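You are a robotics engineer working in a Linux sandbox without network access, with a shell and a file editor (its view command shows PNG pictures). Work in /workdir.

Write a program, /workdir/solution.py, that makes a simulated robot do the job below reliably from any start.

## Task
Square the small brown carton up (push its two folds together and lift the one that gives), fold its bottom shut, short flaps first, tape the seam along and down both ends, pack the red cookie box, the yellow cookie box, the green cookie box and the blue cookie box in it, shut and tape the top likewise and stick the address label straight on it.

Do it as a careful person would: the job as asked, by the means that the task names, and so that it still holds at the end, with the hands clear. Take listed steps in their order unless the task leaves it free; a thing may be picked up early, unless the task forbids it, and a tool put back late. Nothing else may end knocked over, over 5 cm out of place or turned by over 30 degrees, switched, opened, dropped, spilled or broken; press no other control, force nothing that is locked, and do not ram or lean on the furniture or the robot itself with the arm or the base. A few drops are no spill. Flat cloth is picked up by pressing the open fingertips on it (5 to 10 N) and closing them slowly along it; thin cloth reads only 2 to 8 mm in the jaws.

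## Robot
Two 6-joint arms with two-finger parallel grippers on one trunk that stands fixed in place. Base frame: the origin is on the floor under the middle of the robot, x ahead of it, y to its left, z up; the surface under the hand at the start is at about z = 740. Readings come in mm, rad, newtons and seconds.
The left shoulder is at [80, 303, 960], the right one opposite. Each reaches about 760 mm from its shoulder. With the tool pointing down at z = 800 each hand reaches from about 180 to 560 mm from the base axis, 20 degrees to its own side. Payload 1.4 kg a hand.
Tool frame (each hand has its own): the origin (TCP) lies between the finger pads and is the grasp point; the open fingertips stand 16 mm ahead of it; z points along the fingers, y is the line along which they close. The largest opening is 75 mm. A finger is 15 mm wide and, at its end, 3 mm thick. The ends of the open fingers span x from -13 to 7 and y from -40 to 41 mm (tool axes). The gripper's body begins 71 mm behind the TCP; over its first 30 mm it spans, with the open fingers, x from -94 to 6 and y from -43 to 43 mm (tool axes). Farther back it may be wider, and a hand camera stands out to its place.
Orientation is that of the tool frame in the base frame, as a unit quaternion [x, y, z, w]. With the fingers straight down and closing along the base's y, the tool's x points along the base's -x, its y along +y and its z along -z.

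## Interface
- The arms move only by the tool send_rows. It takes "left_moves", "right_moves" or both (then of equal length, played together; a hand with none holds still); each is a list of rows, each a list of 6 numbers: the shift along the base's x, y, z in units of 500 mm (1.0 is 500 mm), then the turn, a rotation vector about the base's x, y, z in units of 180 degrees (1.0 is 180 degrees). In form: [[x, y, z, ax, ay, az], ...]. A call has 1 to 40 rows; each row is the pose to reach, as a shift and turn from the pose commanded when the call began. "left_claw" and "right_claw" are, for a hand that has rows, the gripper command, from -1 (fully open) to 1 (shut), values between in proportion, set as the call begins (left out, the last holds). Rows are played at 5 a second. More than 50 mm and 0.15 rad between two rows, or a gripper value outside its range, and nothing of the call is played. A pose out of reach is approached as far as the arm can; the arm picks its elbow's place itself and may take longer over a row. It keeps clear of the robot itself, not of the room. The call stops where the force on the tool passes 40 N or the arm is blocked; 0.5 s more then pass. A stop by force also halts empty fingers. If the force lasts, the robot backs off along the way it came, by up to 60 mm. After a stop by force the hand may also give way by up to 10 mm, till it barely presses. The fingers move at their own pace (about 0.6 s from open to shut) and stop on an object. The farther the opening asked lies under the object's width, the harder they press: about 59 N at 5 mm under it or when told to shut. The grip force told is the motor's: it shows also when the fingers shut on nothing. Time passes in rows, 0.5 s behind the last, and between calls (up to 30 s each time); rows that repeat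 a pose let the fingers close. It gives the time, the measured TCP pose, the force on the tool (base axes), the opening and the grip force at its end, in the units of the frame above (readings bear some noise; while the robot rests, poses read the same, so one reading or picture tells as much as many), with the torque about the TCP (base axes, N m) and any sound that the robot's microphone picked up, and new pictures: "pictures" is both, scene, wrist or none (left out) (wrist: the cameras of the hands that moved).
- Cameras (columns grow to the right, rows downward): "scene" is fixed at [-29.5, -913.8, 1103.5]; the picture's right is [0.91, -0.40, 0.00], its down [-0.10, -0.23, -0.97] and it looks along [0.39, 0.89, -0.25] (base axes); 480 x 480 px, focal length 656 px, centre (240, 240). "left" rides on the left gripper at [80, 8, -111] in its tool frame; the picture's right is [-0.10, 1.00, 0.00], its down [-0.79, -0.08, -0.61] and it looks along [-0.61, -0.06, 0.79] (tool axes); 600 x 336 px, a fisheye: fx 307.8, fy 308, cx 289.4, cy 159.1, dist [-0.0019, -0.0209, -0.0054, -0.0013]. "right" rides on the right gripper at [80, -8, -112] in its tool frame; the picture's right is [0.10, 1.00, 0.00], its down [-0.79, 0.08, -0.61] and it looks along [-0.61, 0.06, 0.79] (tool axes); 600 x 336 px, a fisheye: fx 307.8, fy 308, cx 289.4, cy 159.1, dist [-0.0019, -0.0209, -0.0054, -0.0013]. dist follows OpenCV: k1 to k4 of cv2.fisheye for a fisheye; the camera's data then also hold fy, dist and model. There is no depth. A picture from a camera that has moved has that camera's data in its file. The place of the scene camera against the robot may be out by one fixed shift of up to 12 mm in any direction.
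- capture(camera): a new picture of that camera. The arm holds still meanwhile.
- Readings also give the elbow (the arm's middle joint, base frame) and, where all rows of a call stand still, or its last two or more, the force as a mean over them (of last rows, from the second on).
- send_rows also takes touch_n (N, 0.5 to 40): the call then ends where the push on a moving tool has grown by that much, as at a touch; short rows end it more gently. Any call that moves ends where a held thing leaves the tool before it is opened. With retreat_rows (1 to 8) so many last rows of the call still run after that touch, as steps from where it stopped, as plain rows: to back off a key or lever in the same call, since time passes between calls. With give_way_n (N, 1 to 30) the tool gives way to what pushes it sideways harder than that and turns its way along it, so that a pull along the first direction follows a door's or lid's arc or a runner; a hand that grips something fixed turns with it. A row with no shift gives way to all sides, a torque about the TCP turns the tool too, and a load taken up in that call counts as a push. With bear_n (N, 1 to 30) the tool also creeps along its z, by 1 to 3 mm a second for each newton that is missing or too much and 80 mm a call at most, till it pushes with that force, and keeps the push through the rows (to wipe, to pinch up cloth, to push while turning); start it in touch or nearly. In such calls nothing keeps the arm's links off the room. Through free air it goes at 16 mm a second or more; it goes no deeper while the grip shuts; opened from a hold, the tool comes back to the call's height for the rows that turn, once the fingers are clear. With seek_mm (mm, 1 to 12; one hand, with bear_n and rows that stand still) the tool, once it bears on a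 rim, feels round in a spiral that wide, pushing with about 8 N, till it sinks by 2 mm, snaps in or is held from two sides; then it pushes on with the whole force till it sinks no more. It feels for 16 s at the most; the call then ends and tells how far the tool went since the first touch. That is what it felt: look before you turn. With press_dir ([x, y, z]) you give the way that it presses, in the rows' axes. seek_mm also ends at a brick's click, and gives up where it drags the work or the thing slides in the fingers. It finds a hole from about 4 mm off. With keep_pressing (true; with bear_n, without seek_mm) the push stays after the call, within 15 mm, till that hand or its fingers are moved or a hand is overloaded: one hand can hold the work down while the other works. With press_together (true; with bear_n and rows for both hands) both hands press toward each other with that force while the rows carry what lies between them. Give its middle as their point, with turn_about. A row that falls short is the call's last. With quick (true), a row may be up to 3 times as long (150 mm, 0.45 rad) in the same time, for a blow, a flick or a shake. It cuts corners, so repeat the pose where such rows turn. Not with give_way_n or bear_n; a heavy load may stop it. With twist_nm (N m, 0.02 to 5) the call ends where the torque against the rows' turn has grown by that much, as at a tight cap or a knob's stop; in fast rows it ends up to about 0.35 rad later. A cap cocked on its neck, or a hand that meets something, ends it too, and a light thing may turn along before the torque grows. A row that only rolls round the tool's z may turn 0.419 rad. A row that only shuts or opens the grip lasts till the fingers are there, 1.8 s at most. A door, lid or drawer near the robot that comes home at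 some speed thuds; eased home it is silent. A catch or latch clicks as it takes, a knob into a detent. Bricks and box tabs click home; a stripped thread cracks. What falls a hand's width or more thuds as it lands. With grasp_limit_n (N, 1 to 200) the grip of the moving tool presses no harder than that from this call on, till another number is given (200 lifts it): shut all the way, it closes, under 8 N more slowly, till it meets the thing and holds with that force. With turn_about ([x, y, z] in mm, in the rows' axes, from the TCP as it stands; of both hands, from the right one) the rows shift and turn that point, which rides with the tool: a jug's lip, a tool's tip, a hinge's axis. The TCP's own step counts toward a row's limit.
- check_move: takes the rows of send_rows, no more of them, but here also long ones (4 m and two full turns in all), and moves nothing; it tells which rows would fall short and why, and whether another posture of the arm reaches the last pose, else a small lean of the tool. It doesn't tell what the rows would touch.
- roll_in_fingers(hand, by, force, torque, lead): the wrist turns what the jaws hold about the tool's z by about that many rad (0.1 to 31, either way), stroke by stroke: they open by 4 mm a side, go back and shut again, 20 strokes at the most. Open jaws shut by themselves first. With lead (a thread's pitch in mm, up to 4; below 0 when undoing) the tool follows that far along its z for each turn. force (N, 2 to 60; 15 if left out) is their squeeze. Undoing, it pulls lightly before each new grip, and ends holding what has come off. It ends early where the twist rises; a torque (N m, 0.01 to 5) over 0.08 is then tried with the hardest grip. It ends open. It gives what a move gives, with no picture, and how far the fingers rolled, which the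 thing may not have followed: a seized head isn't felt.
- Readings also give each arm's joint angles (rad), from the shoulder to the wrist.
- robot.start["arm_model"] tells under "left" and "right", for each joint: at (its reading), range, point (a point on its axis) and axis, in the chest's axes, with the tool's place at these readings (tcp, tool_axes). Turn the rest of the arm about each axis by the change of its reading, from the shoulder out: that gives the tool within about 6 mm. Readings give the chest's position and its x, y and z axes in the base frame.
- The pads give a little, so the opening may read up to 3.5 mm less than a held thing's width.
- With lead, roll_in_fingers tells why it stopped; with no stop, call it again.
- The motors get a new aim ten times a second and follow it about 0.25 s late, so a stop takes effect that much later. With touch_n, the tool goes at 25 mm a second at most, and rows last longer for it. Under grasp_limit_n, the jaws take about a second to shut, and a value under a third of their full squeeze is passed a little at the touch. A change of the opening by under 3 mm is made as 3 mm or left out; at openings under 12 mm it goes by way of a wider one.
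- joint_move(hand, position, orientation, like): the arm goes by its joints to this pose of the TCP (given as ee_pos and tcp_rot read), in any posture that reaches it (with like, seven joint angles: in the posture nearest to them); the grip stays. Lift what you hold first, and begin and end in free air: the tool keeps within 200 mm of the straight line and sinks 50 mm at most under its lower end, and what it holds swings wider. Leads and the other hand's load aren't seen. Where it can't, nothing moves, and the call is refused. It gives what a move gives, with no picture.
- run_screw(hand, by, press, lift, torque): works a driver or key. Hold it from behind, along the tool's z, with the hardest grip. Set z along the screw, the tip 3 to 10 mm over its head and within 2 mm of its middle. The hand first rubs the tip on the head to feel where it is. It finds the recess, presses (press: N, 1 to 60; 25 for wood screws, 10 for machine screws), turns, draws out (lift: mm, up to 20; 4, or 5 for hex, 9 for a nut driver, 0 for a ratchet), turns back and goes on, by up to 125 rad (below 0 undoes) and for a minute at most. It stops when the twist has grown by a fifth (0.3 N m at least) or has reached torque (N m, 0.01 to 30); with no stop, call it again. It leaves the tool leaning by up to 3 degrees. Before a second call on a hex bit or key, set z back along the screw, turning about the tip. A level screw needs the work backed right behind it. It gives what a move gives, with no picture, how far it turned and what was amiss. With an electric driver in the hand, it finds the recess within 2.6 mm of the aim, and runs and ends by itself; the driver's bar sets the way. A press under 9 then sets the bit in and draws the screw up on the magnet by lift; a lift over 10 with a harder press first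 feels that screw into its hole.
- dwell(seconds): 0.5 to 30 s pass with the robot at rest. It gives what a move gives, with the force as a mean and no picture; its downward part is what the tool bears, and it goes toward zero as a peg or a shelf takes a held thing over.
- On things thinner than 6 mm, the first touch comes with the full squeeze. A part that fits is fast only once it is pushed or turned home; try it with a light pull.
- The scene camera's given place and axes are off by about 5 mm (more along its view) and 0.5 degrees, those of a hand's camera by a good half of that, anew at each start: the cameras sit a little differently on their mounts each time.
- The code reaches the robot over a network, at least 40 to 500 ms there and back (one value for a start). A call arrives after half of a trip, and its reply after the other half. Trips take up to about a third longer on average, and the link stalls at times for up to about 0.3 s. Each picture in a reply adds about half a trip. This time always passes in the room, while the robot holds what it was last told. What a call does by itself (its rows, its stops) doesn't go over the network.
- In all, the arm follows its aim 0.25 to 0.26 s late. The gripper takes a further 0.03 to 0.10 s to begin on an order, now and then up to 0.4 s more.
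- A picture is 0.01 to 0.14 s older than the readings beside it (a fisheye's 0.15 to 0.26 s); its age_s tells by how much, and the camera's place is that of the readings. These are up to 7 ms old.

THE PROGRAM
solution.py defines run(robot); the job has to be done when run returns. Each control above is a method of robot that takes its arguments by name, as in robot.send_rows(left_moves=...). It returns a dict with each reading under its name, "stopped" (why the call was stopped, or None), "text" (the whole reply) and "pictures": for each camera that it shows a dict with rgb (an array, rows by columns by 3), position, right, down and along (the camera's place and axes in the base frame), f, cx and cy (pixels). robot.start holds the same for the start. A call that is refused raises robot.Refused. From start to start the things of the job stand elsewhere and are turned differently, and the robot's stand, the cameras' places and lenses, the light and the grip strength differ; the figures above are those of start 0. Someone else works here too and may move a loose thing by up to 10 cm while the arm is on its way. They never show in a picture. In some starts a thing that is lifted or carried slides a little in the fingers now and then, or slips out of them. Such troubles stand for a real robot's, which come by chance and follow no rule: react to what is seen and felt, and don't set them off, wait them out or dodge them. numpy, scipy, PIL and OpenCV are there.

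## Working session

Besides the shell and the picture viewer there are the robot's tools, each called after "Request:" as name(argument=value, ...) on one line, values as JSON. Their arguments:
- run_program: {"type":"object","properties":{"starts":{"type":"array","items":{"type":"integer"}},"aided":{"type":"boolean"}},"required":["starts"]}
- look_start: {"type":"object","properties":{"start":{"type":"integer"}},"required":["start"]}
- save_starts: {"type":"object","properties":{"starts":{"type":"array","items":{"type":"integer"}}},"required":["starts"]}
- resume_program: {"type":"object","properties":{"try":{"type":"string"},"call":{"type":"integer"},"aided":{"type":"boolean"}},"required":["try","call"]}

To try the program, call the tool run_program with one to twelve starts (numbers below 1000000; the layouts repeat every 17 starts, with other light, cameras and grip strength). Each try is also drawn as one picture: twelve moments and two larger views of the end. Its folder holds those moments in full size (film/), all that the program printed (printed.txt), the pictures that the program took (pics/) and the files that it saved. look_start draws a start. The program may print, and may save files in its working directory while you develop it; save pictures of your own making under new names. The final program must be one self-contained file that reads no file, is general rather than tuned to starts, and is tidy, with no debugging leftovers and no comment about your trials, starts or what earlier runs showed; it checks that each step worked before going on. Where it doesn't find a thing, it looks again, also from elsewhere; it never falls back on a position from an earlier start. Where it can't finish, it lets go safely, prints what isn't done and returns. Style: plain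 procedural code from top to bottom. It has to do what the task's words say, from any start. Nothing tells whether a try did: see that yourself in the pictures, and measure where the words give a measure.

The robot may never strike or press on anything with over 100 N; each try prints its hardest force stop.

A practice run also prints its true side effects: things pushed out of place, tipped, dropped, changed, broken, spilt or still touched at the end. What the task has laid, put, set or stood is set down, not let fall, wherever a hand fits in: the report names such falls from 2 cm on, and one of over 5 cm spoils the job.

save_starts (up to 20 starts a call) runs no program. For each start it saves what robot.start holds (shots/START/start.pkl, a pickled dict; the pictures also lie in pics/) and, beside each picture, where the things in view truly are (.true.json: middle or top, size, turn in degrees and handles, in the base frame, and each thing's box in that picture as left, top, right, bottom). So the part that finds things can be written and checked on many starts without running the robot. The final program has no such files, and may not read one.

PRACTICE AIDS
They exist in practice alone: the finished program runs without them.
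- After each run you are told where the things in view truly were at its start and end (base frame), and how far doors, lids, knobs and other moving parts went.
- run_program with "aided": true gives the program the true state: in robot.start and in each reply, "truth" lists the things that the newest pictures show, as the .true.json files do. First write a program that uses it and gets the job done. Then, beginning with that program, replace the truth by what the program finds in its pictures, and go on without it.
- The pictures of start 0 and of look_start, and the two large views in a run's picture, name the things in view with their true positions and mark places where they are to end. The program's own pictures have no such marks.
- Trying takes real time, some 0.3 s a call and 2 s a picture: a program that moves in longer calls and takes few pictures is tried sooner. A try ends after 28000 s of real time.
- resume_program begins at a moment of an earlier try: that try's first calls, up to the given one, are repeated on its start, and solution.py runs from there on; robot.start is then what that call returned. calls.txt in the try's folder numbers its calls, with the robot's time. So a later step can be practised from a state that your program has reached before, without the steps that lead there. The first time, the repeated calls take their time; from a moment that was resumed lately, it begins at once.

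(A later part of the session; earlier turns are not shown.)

```bash
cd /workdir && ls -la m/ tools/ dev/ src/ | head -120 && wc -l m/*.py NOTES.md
```

```text
dev/:
total 28
drwxr-xr-x  2 agent agent 4096 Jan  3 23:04 .
drwxr-xr-x 11 agent agent 4096 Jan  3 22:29 ..
-rw-r--r--  1 agent agent  457 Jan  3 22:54 d1.py
-rw-r--r--  1 agent agent 5662 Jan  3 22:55 dev.py
-rw-r--r--  1 agent agent 4056 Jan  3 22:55 off.py
-rw-r--r--  1 agent agent 1244 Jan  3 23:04 p.py

m/:
total 76
drwxr-xr-x  2 agent agent  4096 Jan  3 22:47 .
drwxr-xr-x 11 agent agent  4096 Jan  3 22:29 ..
-rw-r--r--  1 agent agent  6437 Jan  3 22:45 a_geo.py
-rw-r--r--  1 agent agent  9035 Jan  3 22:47 b_arm.py
-rw-r--r--  1 agent agent 10476 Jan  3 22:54 c_eye.py
-rw-r--r--  1 agent agent  9303 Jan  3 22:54 d_find.py
-rw-r--r--  1 agent agent  2695 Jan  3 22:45 e_pose.py
-rw-r--r--  1 agent agent  4378 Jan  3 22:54 f_cookie.py
-rw-r--r--  1 agent agent  6485 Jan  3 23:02 g_open.py
-rw-r--r--  1 agent agent   187 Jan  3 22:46 z_run.py

src/:
total 44
drwxr-xr-x  2 agent agent  4096 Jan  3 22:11 .
drwxr-xr-x 11 agent agent  4096 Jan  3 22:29 ..
-rw-r--r--  1 agent agent  4056 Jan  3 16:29 kin.py
-rw-r--r--  1 agent agent  7670 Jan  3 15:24 lib0.py
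-rw-r--r--  1 agent agent 16595 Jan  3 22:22 lib1.py
-rw-r--r--  1 agent agent   207 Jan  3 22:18 p1.py

tools/:
total 88
drwxr-xr-x  2 agent agent 4096 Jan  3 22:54 .
drwxr-xr-x 11 agent agent 4096 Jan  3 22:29 ..
-rw-r--r--  1 agent agent  422 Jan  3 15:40 b.py
-rw-r--r--  1 agent agent 3363 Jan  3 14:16 cal1.py
-rw-r--r--  1 agent agent 2585 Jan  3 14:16 cal2.py
-rw-r--r--  1 agent agent 2157 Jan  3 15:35 cal3.py
-rw-r--r--  1 agent agent 1919 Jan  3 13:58 camfit.py
-rw-r--r--  1 agent agent  230 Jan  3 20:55 e.py
-rw-r--r--  1 agent agent 2116 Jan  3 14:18 gunview.py
-rw-r--r--  1 agent agent 3314 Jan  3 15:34 held.py
-rw-r--r--  1 agent agent 1134 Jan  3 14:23 iks.py
-rw-r--r--  1 agent agent 1401 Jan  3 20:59 iks2.py
-rwxr-xr-x  1 agent agent  211 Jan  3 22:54 l
-rw-r--r--  1 agent agent  569 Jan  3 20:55 lay.py
-rw-r--r--  1 agent agent  960 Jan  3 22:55 mk.py
-rw-r--r--  1 agent agent  525 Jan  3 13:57 mont.py
-rwxr-xr-x  1 agent agent  121 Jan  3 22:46 o
-rw-r--r--  1 agent agent  940 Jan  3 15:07 sq.py
-rw-r--r--  1 agent agent 1192 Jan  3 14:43 top.py
-rw-r--r--  1 agent agent  805 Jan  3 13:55 tr.py
-rw-r--r--  1 agent agent 1278 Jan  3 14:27 v.py
-rw-r--r--  1 agent agent  585 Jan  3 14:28 z.py
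  199 m/a_geo.py
  216 m/b_arm.py
  208 m/c_eye.py
  184 m/d_find.py
   58 m/e_pose.py
  102 m/f_cookie.py
  123 m/g_open.py
    4 m/z_run.py
   71 NOTES.md
 1165 total
```

```bash
cd /workdir && cat m/g_open.py m/z_run.py
```

```text
# ---------------------------------------------------------------- squaring the carton up

def work_x():
    """How far ahead the carton is worked on: as far as the leaflet leaves room."""
    edge = np.array([vec(125, y, TABLE) for y in range(-180, 260, 40)])
    return max([x for x in range(380, 421, 5) if box_distance(edge + X * x, SOLID['leaflet'][0]).min() > 22] + [375])


def anchor_pose(place, push=0, back=0):
    """The left fingers on the table, against the fold that stays down."""
    point = spot(place, -177 - back, 0, 2)
    return pushing('left', tip(point, ori(place[2] + 90, 0, -28)), (point, heading(place[2]) * push - Z * push / 5))


def lifter_pose(place, angle, push=0, press=0, back=0):
    """The right fingers round the fold that gives, with the short wall raised by this angle."""
    sin, cos = np.sin(np.radians(angle)), np.cos(np.radians(angle))
    point = spot(place, 25 + 150 * cos + max(-3, (3 - 11 * cos) / max(sin, .3)) + back, 0, max(150 * sin - 5, 3))
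    R = ori(place[2] + 90, 12, 30)
    return pushing('right', tip(point + 14 * R[:, 1], R), (point, -heading(place[2]) * push - Z * press))


def slide_flat(goal):
    """One stroke toward the goal, with the fingertips of both hands pressed on the flat carton."""
    start = PLACE['flat']
    turn = np.clip(wrap(goal[2] - start[2]), -50, 50)

    def point(hand, s, height):
        return spot((*(start + (goal - start) * s)[:2], turn * (s - .5)), np.interp(start[0], (260, 400), (55, -15)),
                    95 * SIDE[hand], height)

    def poses(s, height, press=0, pull=0):
        both = {}
        for hand in HANDS:
            at = point(hand, s, height)
            R = ori(turn * (s - .5), np.interp(at[0], (300, 500), (-5, 35)), -10 * SIDE[hand])
            both[hand] = pushing(hand, tip(at, R), (at, pull * unit(point(hand, s + .01, height) - at) - press * Z))
        return both

    for hand in HANDS:
        travel(hand, poses(0, 45)[hand], jaw=0)
    move(poses(0, 12, 6), step=12, hold=1)
    move(*[poses(s, 12, 6, 3) for s in np.linspace(0, 1, 6)], step=12, turn=4, hold=2)
    state('slid')  #D
    move(poses(1, 12, 4), poses(1, 70))
    put('flat', (*goal[:2], start[2] + turn))


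def opening_place():
    """A place for the flat carton at which the right hand is clear of the tape gun."""
    places = [vec(work_x(), y, -90) for y in range(0, 121, 10)]
    ignore = COOKIES + ('flat', 'table', 'arm')
    return next((place for place in places if fits('right', [lifter_pose(place, 0, back=25)], 28, ignore, 6)), places[-1])


def lay_flat_straight():
    """Clear the cookie boxes away and slide the flat carton to where both hands get at its folds."""
    goal = opening_place()
    make_room([block((410, 0, 0), (0, 0, 0), (280, 520, 100)), block(goal, (0, 0, 0), (360, 260, 100)),
               block(goal, (-220, 15, 0), (100, 130, 100))])
    for _ in range(8):
        place = sight('flat', PLACE['flat'][2] + np.arange(-60, 61, 4))
        if length((place - goal)[:2] * (1.5, 1)) < 18 and abs(wrap(place[2] - goal[2])) < 6:
            return
        slide_flat(goal)
    raise RuntimeError('the flat carton could not be laid straight')


def lying_carton(x):
    """Boxes of the open tube; x is the place of the flat carton and the angle of its short walls."""
    lean = heading(x[2]) * np.cos(np.radians(x[3])) + Z * np.sin(np.radians(x[3]))
    ends = [(spot(x, u, 0, 3) + 75 * lean, rz(x[2]) @ ry(-x[3]), vec(75, 122, 1.5)) for u in (-176.5, 26.5)]
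    return ends + [(spot(x, -75, 0, z) + up * lean, rz(x[2]), vec(100, 125, 1.5)) for z, up in ((1.5, 0), (4.5, 150))]


def square_up():
    """Push the folds together, lift the one that gives and bend it past square so that the tube stays open."""
    place = PLACE['flat']
    travel('left', above(anchor_pose(place, back=12), 40), jaw=0)
    travel('right', above(lifter_pose(place, 0, back=18), 40), jaw=28)
    move({'left': anchor_pose(place, back=12), 'right': lifter_pose(place, 0, back=18)}, step=12, hold=1)
    start, end = place, vec(work_x(), -55, -90)
    for angle, push, press in ((0, 5, 0), (2, 14, 0), (6, 16, 0), (10, 16, 0), (14, 14, 1),
                               (22, 9, 1.5), (35, 7, 2), (50, 5, 2.5), (70, 4, 3), (85, 3, 5), (96, 3, 8)):
        place = start + (end - start) * np.interp(angle, (14, 35, 70), (0, .3, 1))
        move({'left': anchor_pose(place, push), 'right': lifter_pose(place, angle, push, press)}, step=8, hold=1)
        state(angle)  #D
    go('left', above(anchor_pose(place, back=50), 70), above(anchor_pose(place, back=90), 170))
    go('right', *[lifter_pose(place, angle, 1, press) for angle, press in ((108, 7), (120, 5), (128, 4), (136, 3))], step=10, hold=2)
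    state(136)  #D
    go('right', *[lifter_pose(place, angle) for angle in (135, 120, 105, 92)], above(lifter_pose(place, 92, back=40), 30), step=10)
    state('off')  #D
    SOLID['flat'] = lying_carton((*place, 85))
    views = look_from('right', spot(place, -60, -60, 80), vec(-190, -150, 230))
    x, share = fit(views, 'brown', lying_carton, (*place, 85), vec(10, 10, 5, 15), lambda x: around('flat'))
    log('tube', x, share, miss('flat', x))  #D
    PLACE['flat'], SOLID['flat'] = x[:3], lying_carton(x)
    CARTON['angle'] = x[3]
    if share < SURE or x[3] < 65:
        raise RuntimeError('the carton did not stay open')


def stand_on_its_top():
    """Take the tube by its upper bottom flap, swing it upright in the air and set it down bottom up."""
    place, angle = PLACE['flat'], np.radians(CARTON['angle'])
    hinge = spot(place, 150 * np.cos(angle) - 50, -50, 3 + 150 * np.sin(angle))
    CARTON.update(rim=175, place=vec(395, -20, -90), folds=[0, 0, 0, 0])
    end = hinge_of(CARTON['place'], FAR, -25)
    pose = pinch('right', hinge, place[2] + 90, 74, 26, 40)
    travel('right', behind(above(pose, -3), 66), jaw=68)
    go('right', above(pose, -8), step=15, hold=1)
    if not .4 < grip('right', 0) < 6:
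        raise RuntimeError('the fingers missed the flap')
    state('pinched')  #D
    del SOLID['flat']
    go('right', *[pinch('right', vec(*(hinge + (end - hinge) * s)[:2], TABLE + height), (place[2] + 90) * (1 - s), lean, 26, 40)
                  for lean, s, height in ((74, 0, 210), (58, .05, 238), (39, .2, 244), (20, .5, 230), (0, 1, 192))], step=20, turn=5, hold=1)
    state('turned')  #D
    go('right', pinch('right', end, 0, 0, 26, 40), step=8, hold=1)
    SOLID['carton'] = standing_carton(CARTON['place'])
    state('down')  #D


STEPS = [('finding the things', survey), ('laying the carton straight', lay_flat_straight),
         ('squaring the carton up', square_up), ('standing it bottom up', stand_on_its_top)]
```

```bash
cd /workdir && cat m/b_arm.py
```

```text
# ---------------------------------------------------------------- moving
# All poses are true ones: the joint offsets that the cameras find are taken out on the way to the robot.

ROBOT = {}
NOW = {}
ARM = {}
PLACE = {}
SOLID = {}
CARTON = {}
GUN = {}
ROOM = {}


def ask(control, **arguments):
    reply = getattr(ROBOT['link'], control)(**arguments)
    NOW.update(reply, heard=reply.get('heard') or '')
    return reply


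def begin(robot):
    ROBOT['link'] = robot
    for store in (NOW, ARM, PLACE, SOLID, CARTON, GUN, ROOM):
        store.clear()
    NOW.update(robot.start)
    for hand in HANDS:
        ARM[hand] = dict(offset=np.zeros(6), base=np.zeros(3), mount=np.zeros(6), load=np.zeros((0, 4)))
        rest(hand)
    SOLID['table'] = [block((0, 0, 0), (0, 0, -200), (4000, 4000, 400))]
    SOLID['trunk'] = [block((0, 0, 0), (0, 0, 100), (350, 1000, 80)), block((0, 0, 0), (10, 0, 600), (100, 90, 1000))]


def read_joints(hand):
    return np.delete(NOW[hand + '_joint angles'], 2)


def pose_at(hand, q):
    p, R = frames(hand, q + ARM[hand]['offset'])[-1]
    return p + ARM[hand]['base'], R


def where(hand):
    return pose_at(hand, read_joints(hand))


def aim(hand):
    return ARM[hand]['aim'][:2]


def opening(hand):
    return NOW[hand + '_opening']


def joints(hand, pose):
    return solve(hand, pose[0] - ARM[hand]['base'], pose[1]) - ARM[hand]['offset']


def slack(hand, pose):
    """Degrees that the tightest joint has left at this pose."""
    q = joints(hand, pose)
    return np.degrees(np.minimum(q - LOW, HIGH - q).min())


def rest(hand):
    """Take the measured pose as the commanded one, as the robot does after a stop."""
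    sent = vec(*NOW[hand + '_ee_pos']), Rotation.from_quat(NOW[hand + '_tcp_rot']).as_matrix(), 0
    ARM[hand].update(sent=sent, aim=where(hand) + (0,), drift=np.zeros(6))


def pushing(hand, pose, *loads):
    """The pose with the preload at which the soft joints exert these (point, force) loads."""
    links = frames(hand, joints(hand, pose) + ARM[hand]['offset'])
    torque = [sum(np.cross(at - ARM[hand]['base'] - p, force) for at, force in loads) @ R[:, k]
              for (p, R), k in zip(links, JOINT_AXES)]
    return pose[0], pose[1], torque * senses(hand) / STIFFNESS


def pieces(starts, ends, step, turn):
    """Cut the moves of the hands into equally many pieces of at most step mm and turn degrees."""
    count = max(max(length(ends[h][0] - starts[h][0]) / step,
                    np.degrees(length(rotvec(ends[h][1] @ starts[h][1].T))) / turn) for h in ends)
    return [{h: between(starts[h], ends[h], s) for h in ends} for s in np.linspace(0, 1, int(count) + 2)[1:]]


def move(*goals, step=35, turn=7, hold=0, jaws=None, **options):
    """Go straight through the goals, each a {hand: pose}, leading the joints by their friction.

    Raises RuntimeError if the robot stops on the way.
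    """
    last = {h: ARM[h]['aim'] for h in goals[0]}
    sent = {h: ARM[h]['sent'] for h in last}
    before = {h: joints(h, last[h]) + last[h][2] for h in last}
    rows = []
    for goal in goals:
        goal = {h: (tuple(pose) + (0,))[:3] for h, pose in goal.items()}
        for piece in pieces(last, goal, step, turn):
            raw = {}
            for h, pose in piece.items():
                if slack(h, pose) < -6:
                    log('REACH', h, pose[0], np.degrees(joints(h, pose)))  #D
                    raise RuntimeError(f'a pose lies out of the {h} arm\'s reach')
                watch(h, pose)  #D
                q = joints(h, pose) + pose[2]
                ARM[h]['drift'] = np.clip(ARM[h]['drift'] + (q - before[h]) / np.radians(.2), -1, 1)
                before[h] = q
                raw[h] = frames(h, np.clip(q + FRICTION * ARM[h]['drift'], LOW + .01, HIGH - .01))[-1] + (0,)
            rows += pieces(sent, raw, 48, 8.3)
            sent = raw
        last = goal
    rows += rows[-1:] * hold
    options.update({h + '_claw': float(1 - width / 37.5) for h, width in (jaws or {}).items()})
    for first in range(0, len(rows), 40):
        part = rows[first:first + 40]
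        for h in last:
            p, R, _ = ARM[h]['sent']
            options[h + '_moves'] = [np.r_[(row[h][0] - p) / 500, rotvec(row[h][1] @ R.T) / np.pi].tolist() for row in part]
        reply = ask('send_rows', **options)
        if reply['stopped'] or 'out of reach' in reply['text']:
            for h in last:
                rest(h)
            raise RuntimeError(f'a move was stopped ({reply["stopped"] or "out of reach"})')
        for h in last:
            ARM[h].update(sent=part[-1][h], aim=last[h])


def go(hand, *poses, jaw=None, **options):
    move(*[{hand: pose} for pose in poses], jaws=None if jaw is None else {hand: jaw}, **options)


def shift(hand, by, **options):
    go(hand, (aim(hand)[0] + by, aim(hand)[1]), **options)


def grip(hand, width, force=200):
    """Set the jaws where the hand stands; gives the opening that they come to."""
    ask('send_rows', **{hand + '_moves': [[0.] * 6] * 4, hand + '_claw': float(1 - width / 37.5)}, grasp_limit_n=force)
    return opening(hand)


def body(hand, q, width=None):
    """Balls of the upper arm, of the forearm, and of the hand with what it holds."""
    links = [(p + ARM[hand]['base'], R) for p, R in frames(hand, q + ARM[hand]['offset'])]
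    tool = np.r_[hand_balls(opening(hand) if width is None else width), ARM[hand]['load']]
    return arm_balls(links) + (carried(links[-1], tool),)


def clearance(hand, q, width=None, ignore=()):
    """Least distance of the arm from all that is known, for one set of joint angles or many."""
    upper, fore, tool = body(hand, q, width)
    balls = np.concatenate([fore, tool], -2)
    gaps = [ball_gap(tool, upper)]
    if 'arm' not in ignore:
        other = np.concatenate(body(OTHER[hand], joints(OTHER[hand], aim(OTHER[hand]))))
        gaps.append(ball_gap(np.concatenate([upper, balls], -2), other) - 25)
    for name in set(SOLID) - set(ignore):
        gaps += [(box_distance(balls[..., :3], box) - balls[..., 3]).min(-1) for box in SOLID[name]]
    return np.min(gaps, 0)


def fits(hand, poses, width, ignore=(), room=5, spare=4):
    """Whether the arm reaches all these poses and is clear there."""
    return (all(slack(hand, pose) > spare for pose in poses)
            and clearance(hand, np.array([joints(hand, pose) for pose in poses]), width, ignore).min() > room)


def route(hand, start, goal, width, room):
    """Joint-space corners of a way that keeps room mm clear, or less near its ends; None if there is none."""
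    ends = [(pose_at(hand, q)[0], q, clearance(hand, q, width)) for q in (start, goal)]

    def free(a, b):
        way = np.linspace(a, b, 3 + int(np.abs((b - a) * (2, 2, 2, 1, 1, .6)).max() / .06))
        p = pose_at(hand, way)[0]
        need = np.min([gap - 1.5 + .12 * (length(p - at) + 40 * length(way - q)) for at, q, gap in ends], 0)
        return all((clearance(hand, way[k::4], width) > np.minimum(need[k::4], room)).all() for k in range(min(4, len(way))))

    if free(start, goal):
        return [goal]
    dice = np.random.default_rng(0)
    vias = [joints(hand, (p + Z * up - R[:, 2] * back, R)) for p, R in (pose_at(hand, start), pose_at(hand, goal))
            for up in (0, 40, 90, 150) for back in (0, 40, 90) if up or back]
    corners = np.array([start, goal, joints(hand, home(hand))])
    vias = np.r_[vias, dice.dirichlet((1, 1, .6), 300) @ corners + dice.normal(0, 1, (300, 6)) * dice.uniform(.1, .6, (300, 1))]
    vias = np.clip(vias, LOW + .06, HIGH - .06)
    vias = vias[clearance(hand, vias, width) > room]
    near_start, near_goal = [], []
    for via in vias[np.argsort(length(vias - start) + length(vias - goal))][:90]:
        a, b = free(start, via), free(via, goal)
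        if a and b:
            return [via, goal]
        for first, second in [(via, v) for v in near_goal[-4:] if a] + [(v, via) for v in near_start[-4:] if b]:
            if free(first, second):
                return [first, second, goal]
        near_start += [via] * a
        near_goal += [via] * b
    return None


def travel(hand, pose, jaw=None, **options):
    """Go to a pose by the joints, round all that is in the way."""
    start, goal = joints(hand, aim(hand)), joints(hand, pose)
    width = max(opening(hand), jaw or 0)
    corners = route(hand, start, goal, width, 28) or route(hand, start, goal, width, 12)
    if corners is None:
        log('NO WAY', hand, pose[0], why(hand, start, width), why(hand, goal, width))  #D
        raise RuntimeError(f'the {hand} arm finds no free way')
    poses = []
    for a, b in zip([start] + corners, corners):
        p = pose_at(hand, np.linspace(a, b, 9))[0]
        count = int(max(8 * length(np.diff(p, axis=0)).max() / 40, length(b - a) / .2)) + 2
        poses += [pose_at(hand, q) for q in np.linspace(a, b, count)[1:]]
    go(hand, *[p + tuple(pose[2:]) for p in poses], jaw=jaw, **{'step': 44, 'turn': 8, **options})


def home(hand):
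    return vec(300, 300 * SIDE[hand], 1010), ori(0, 15)
```

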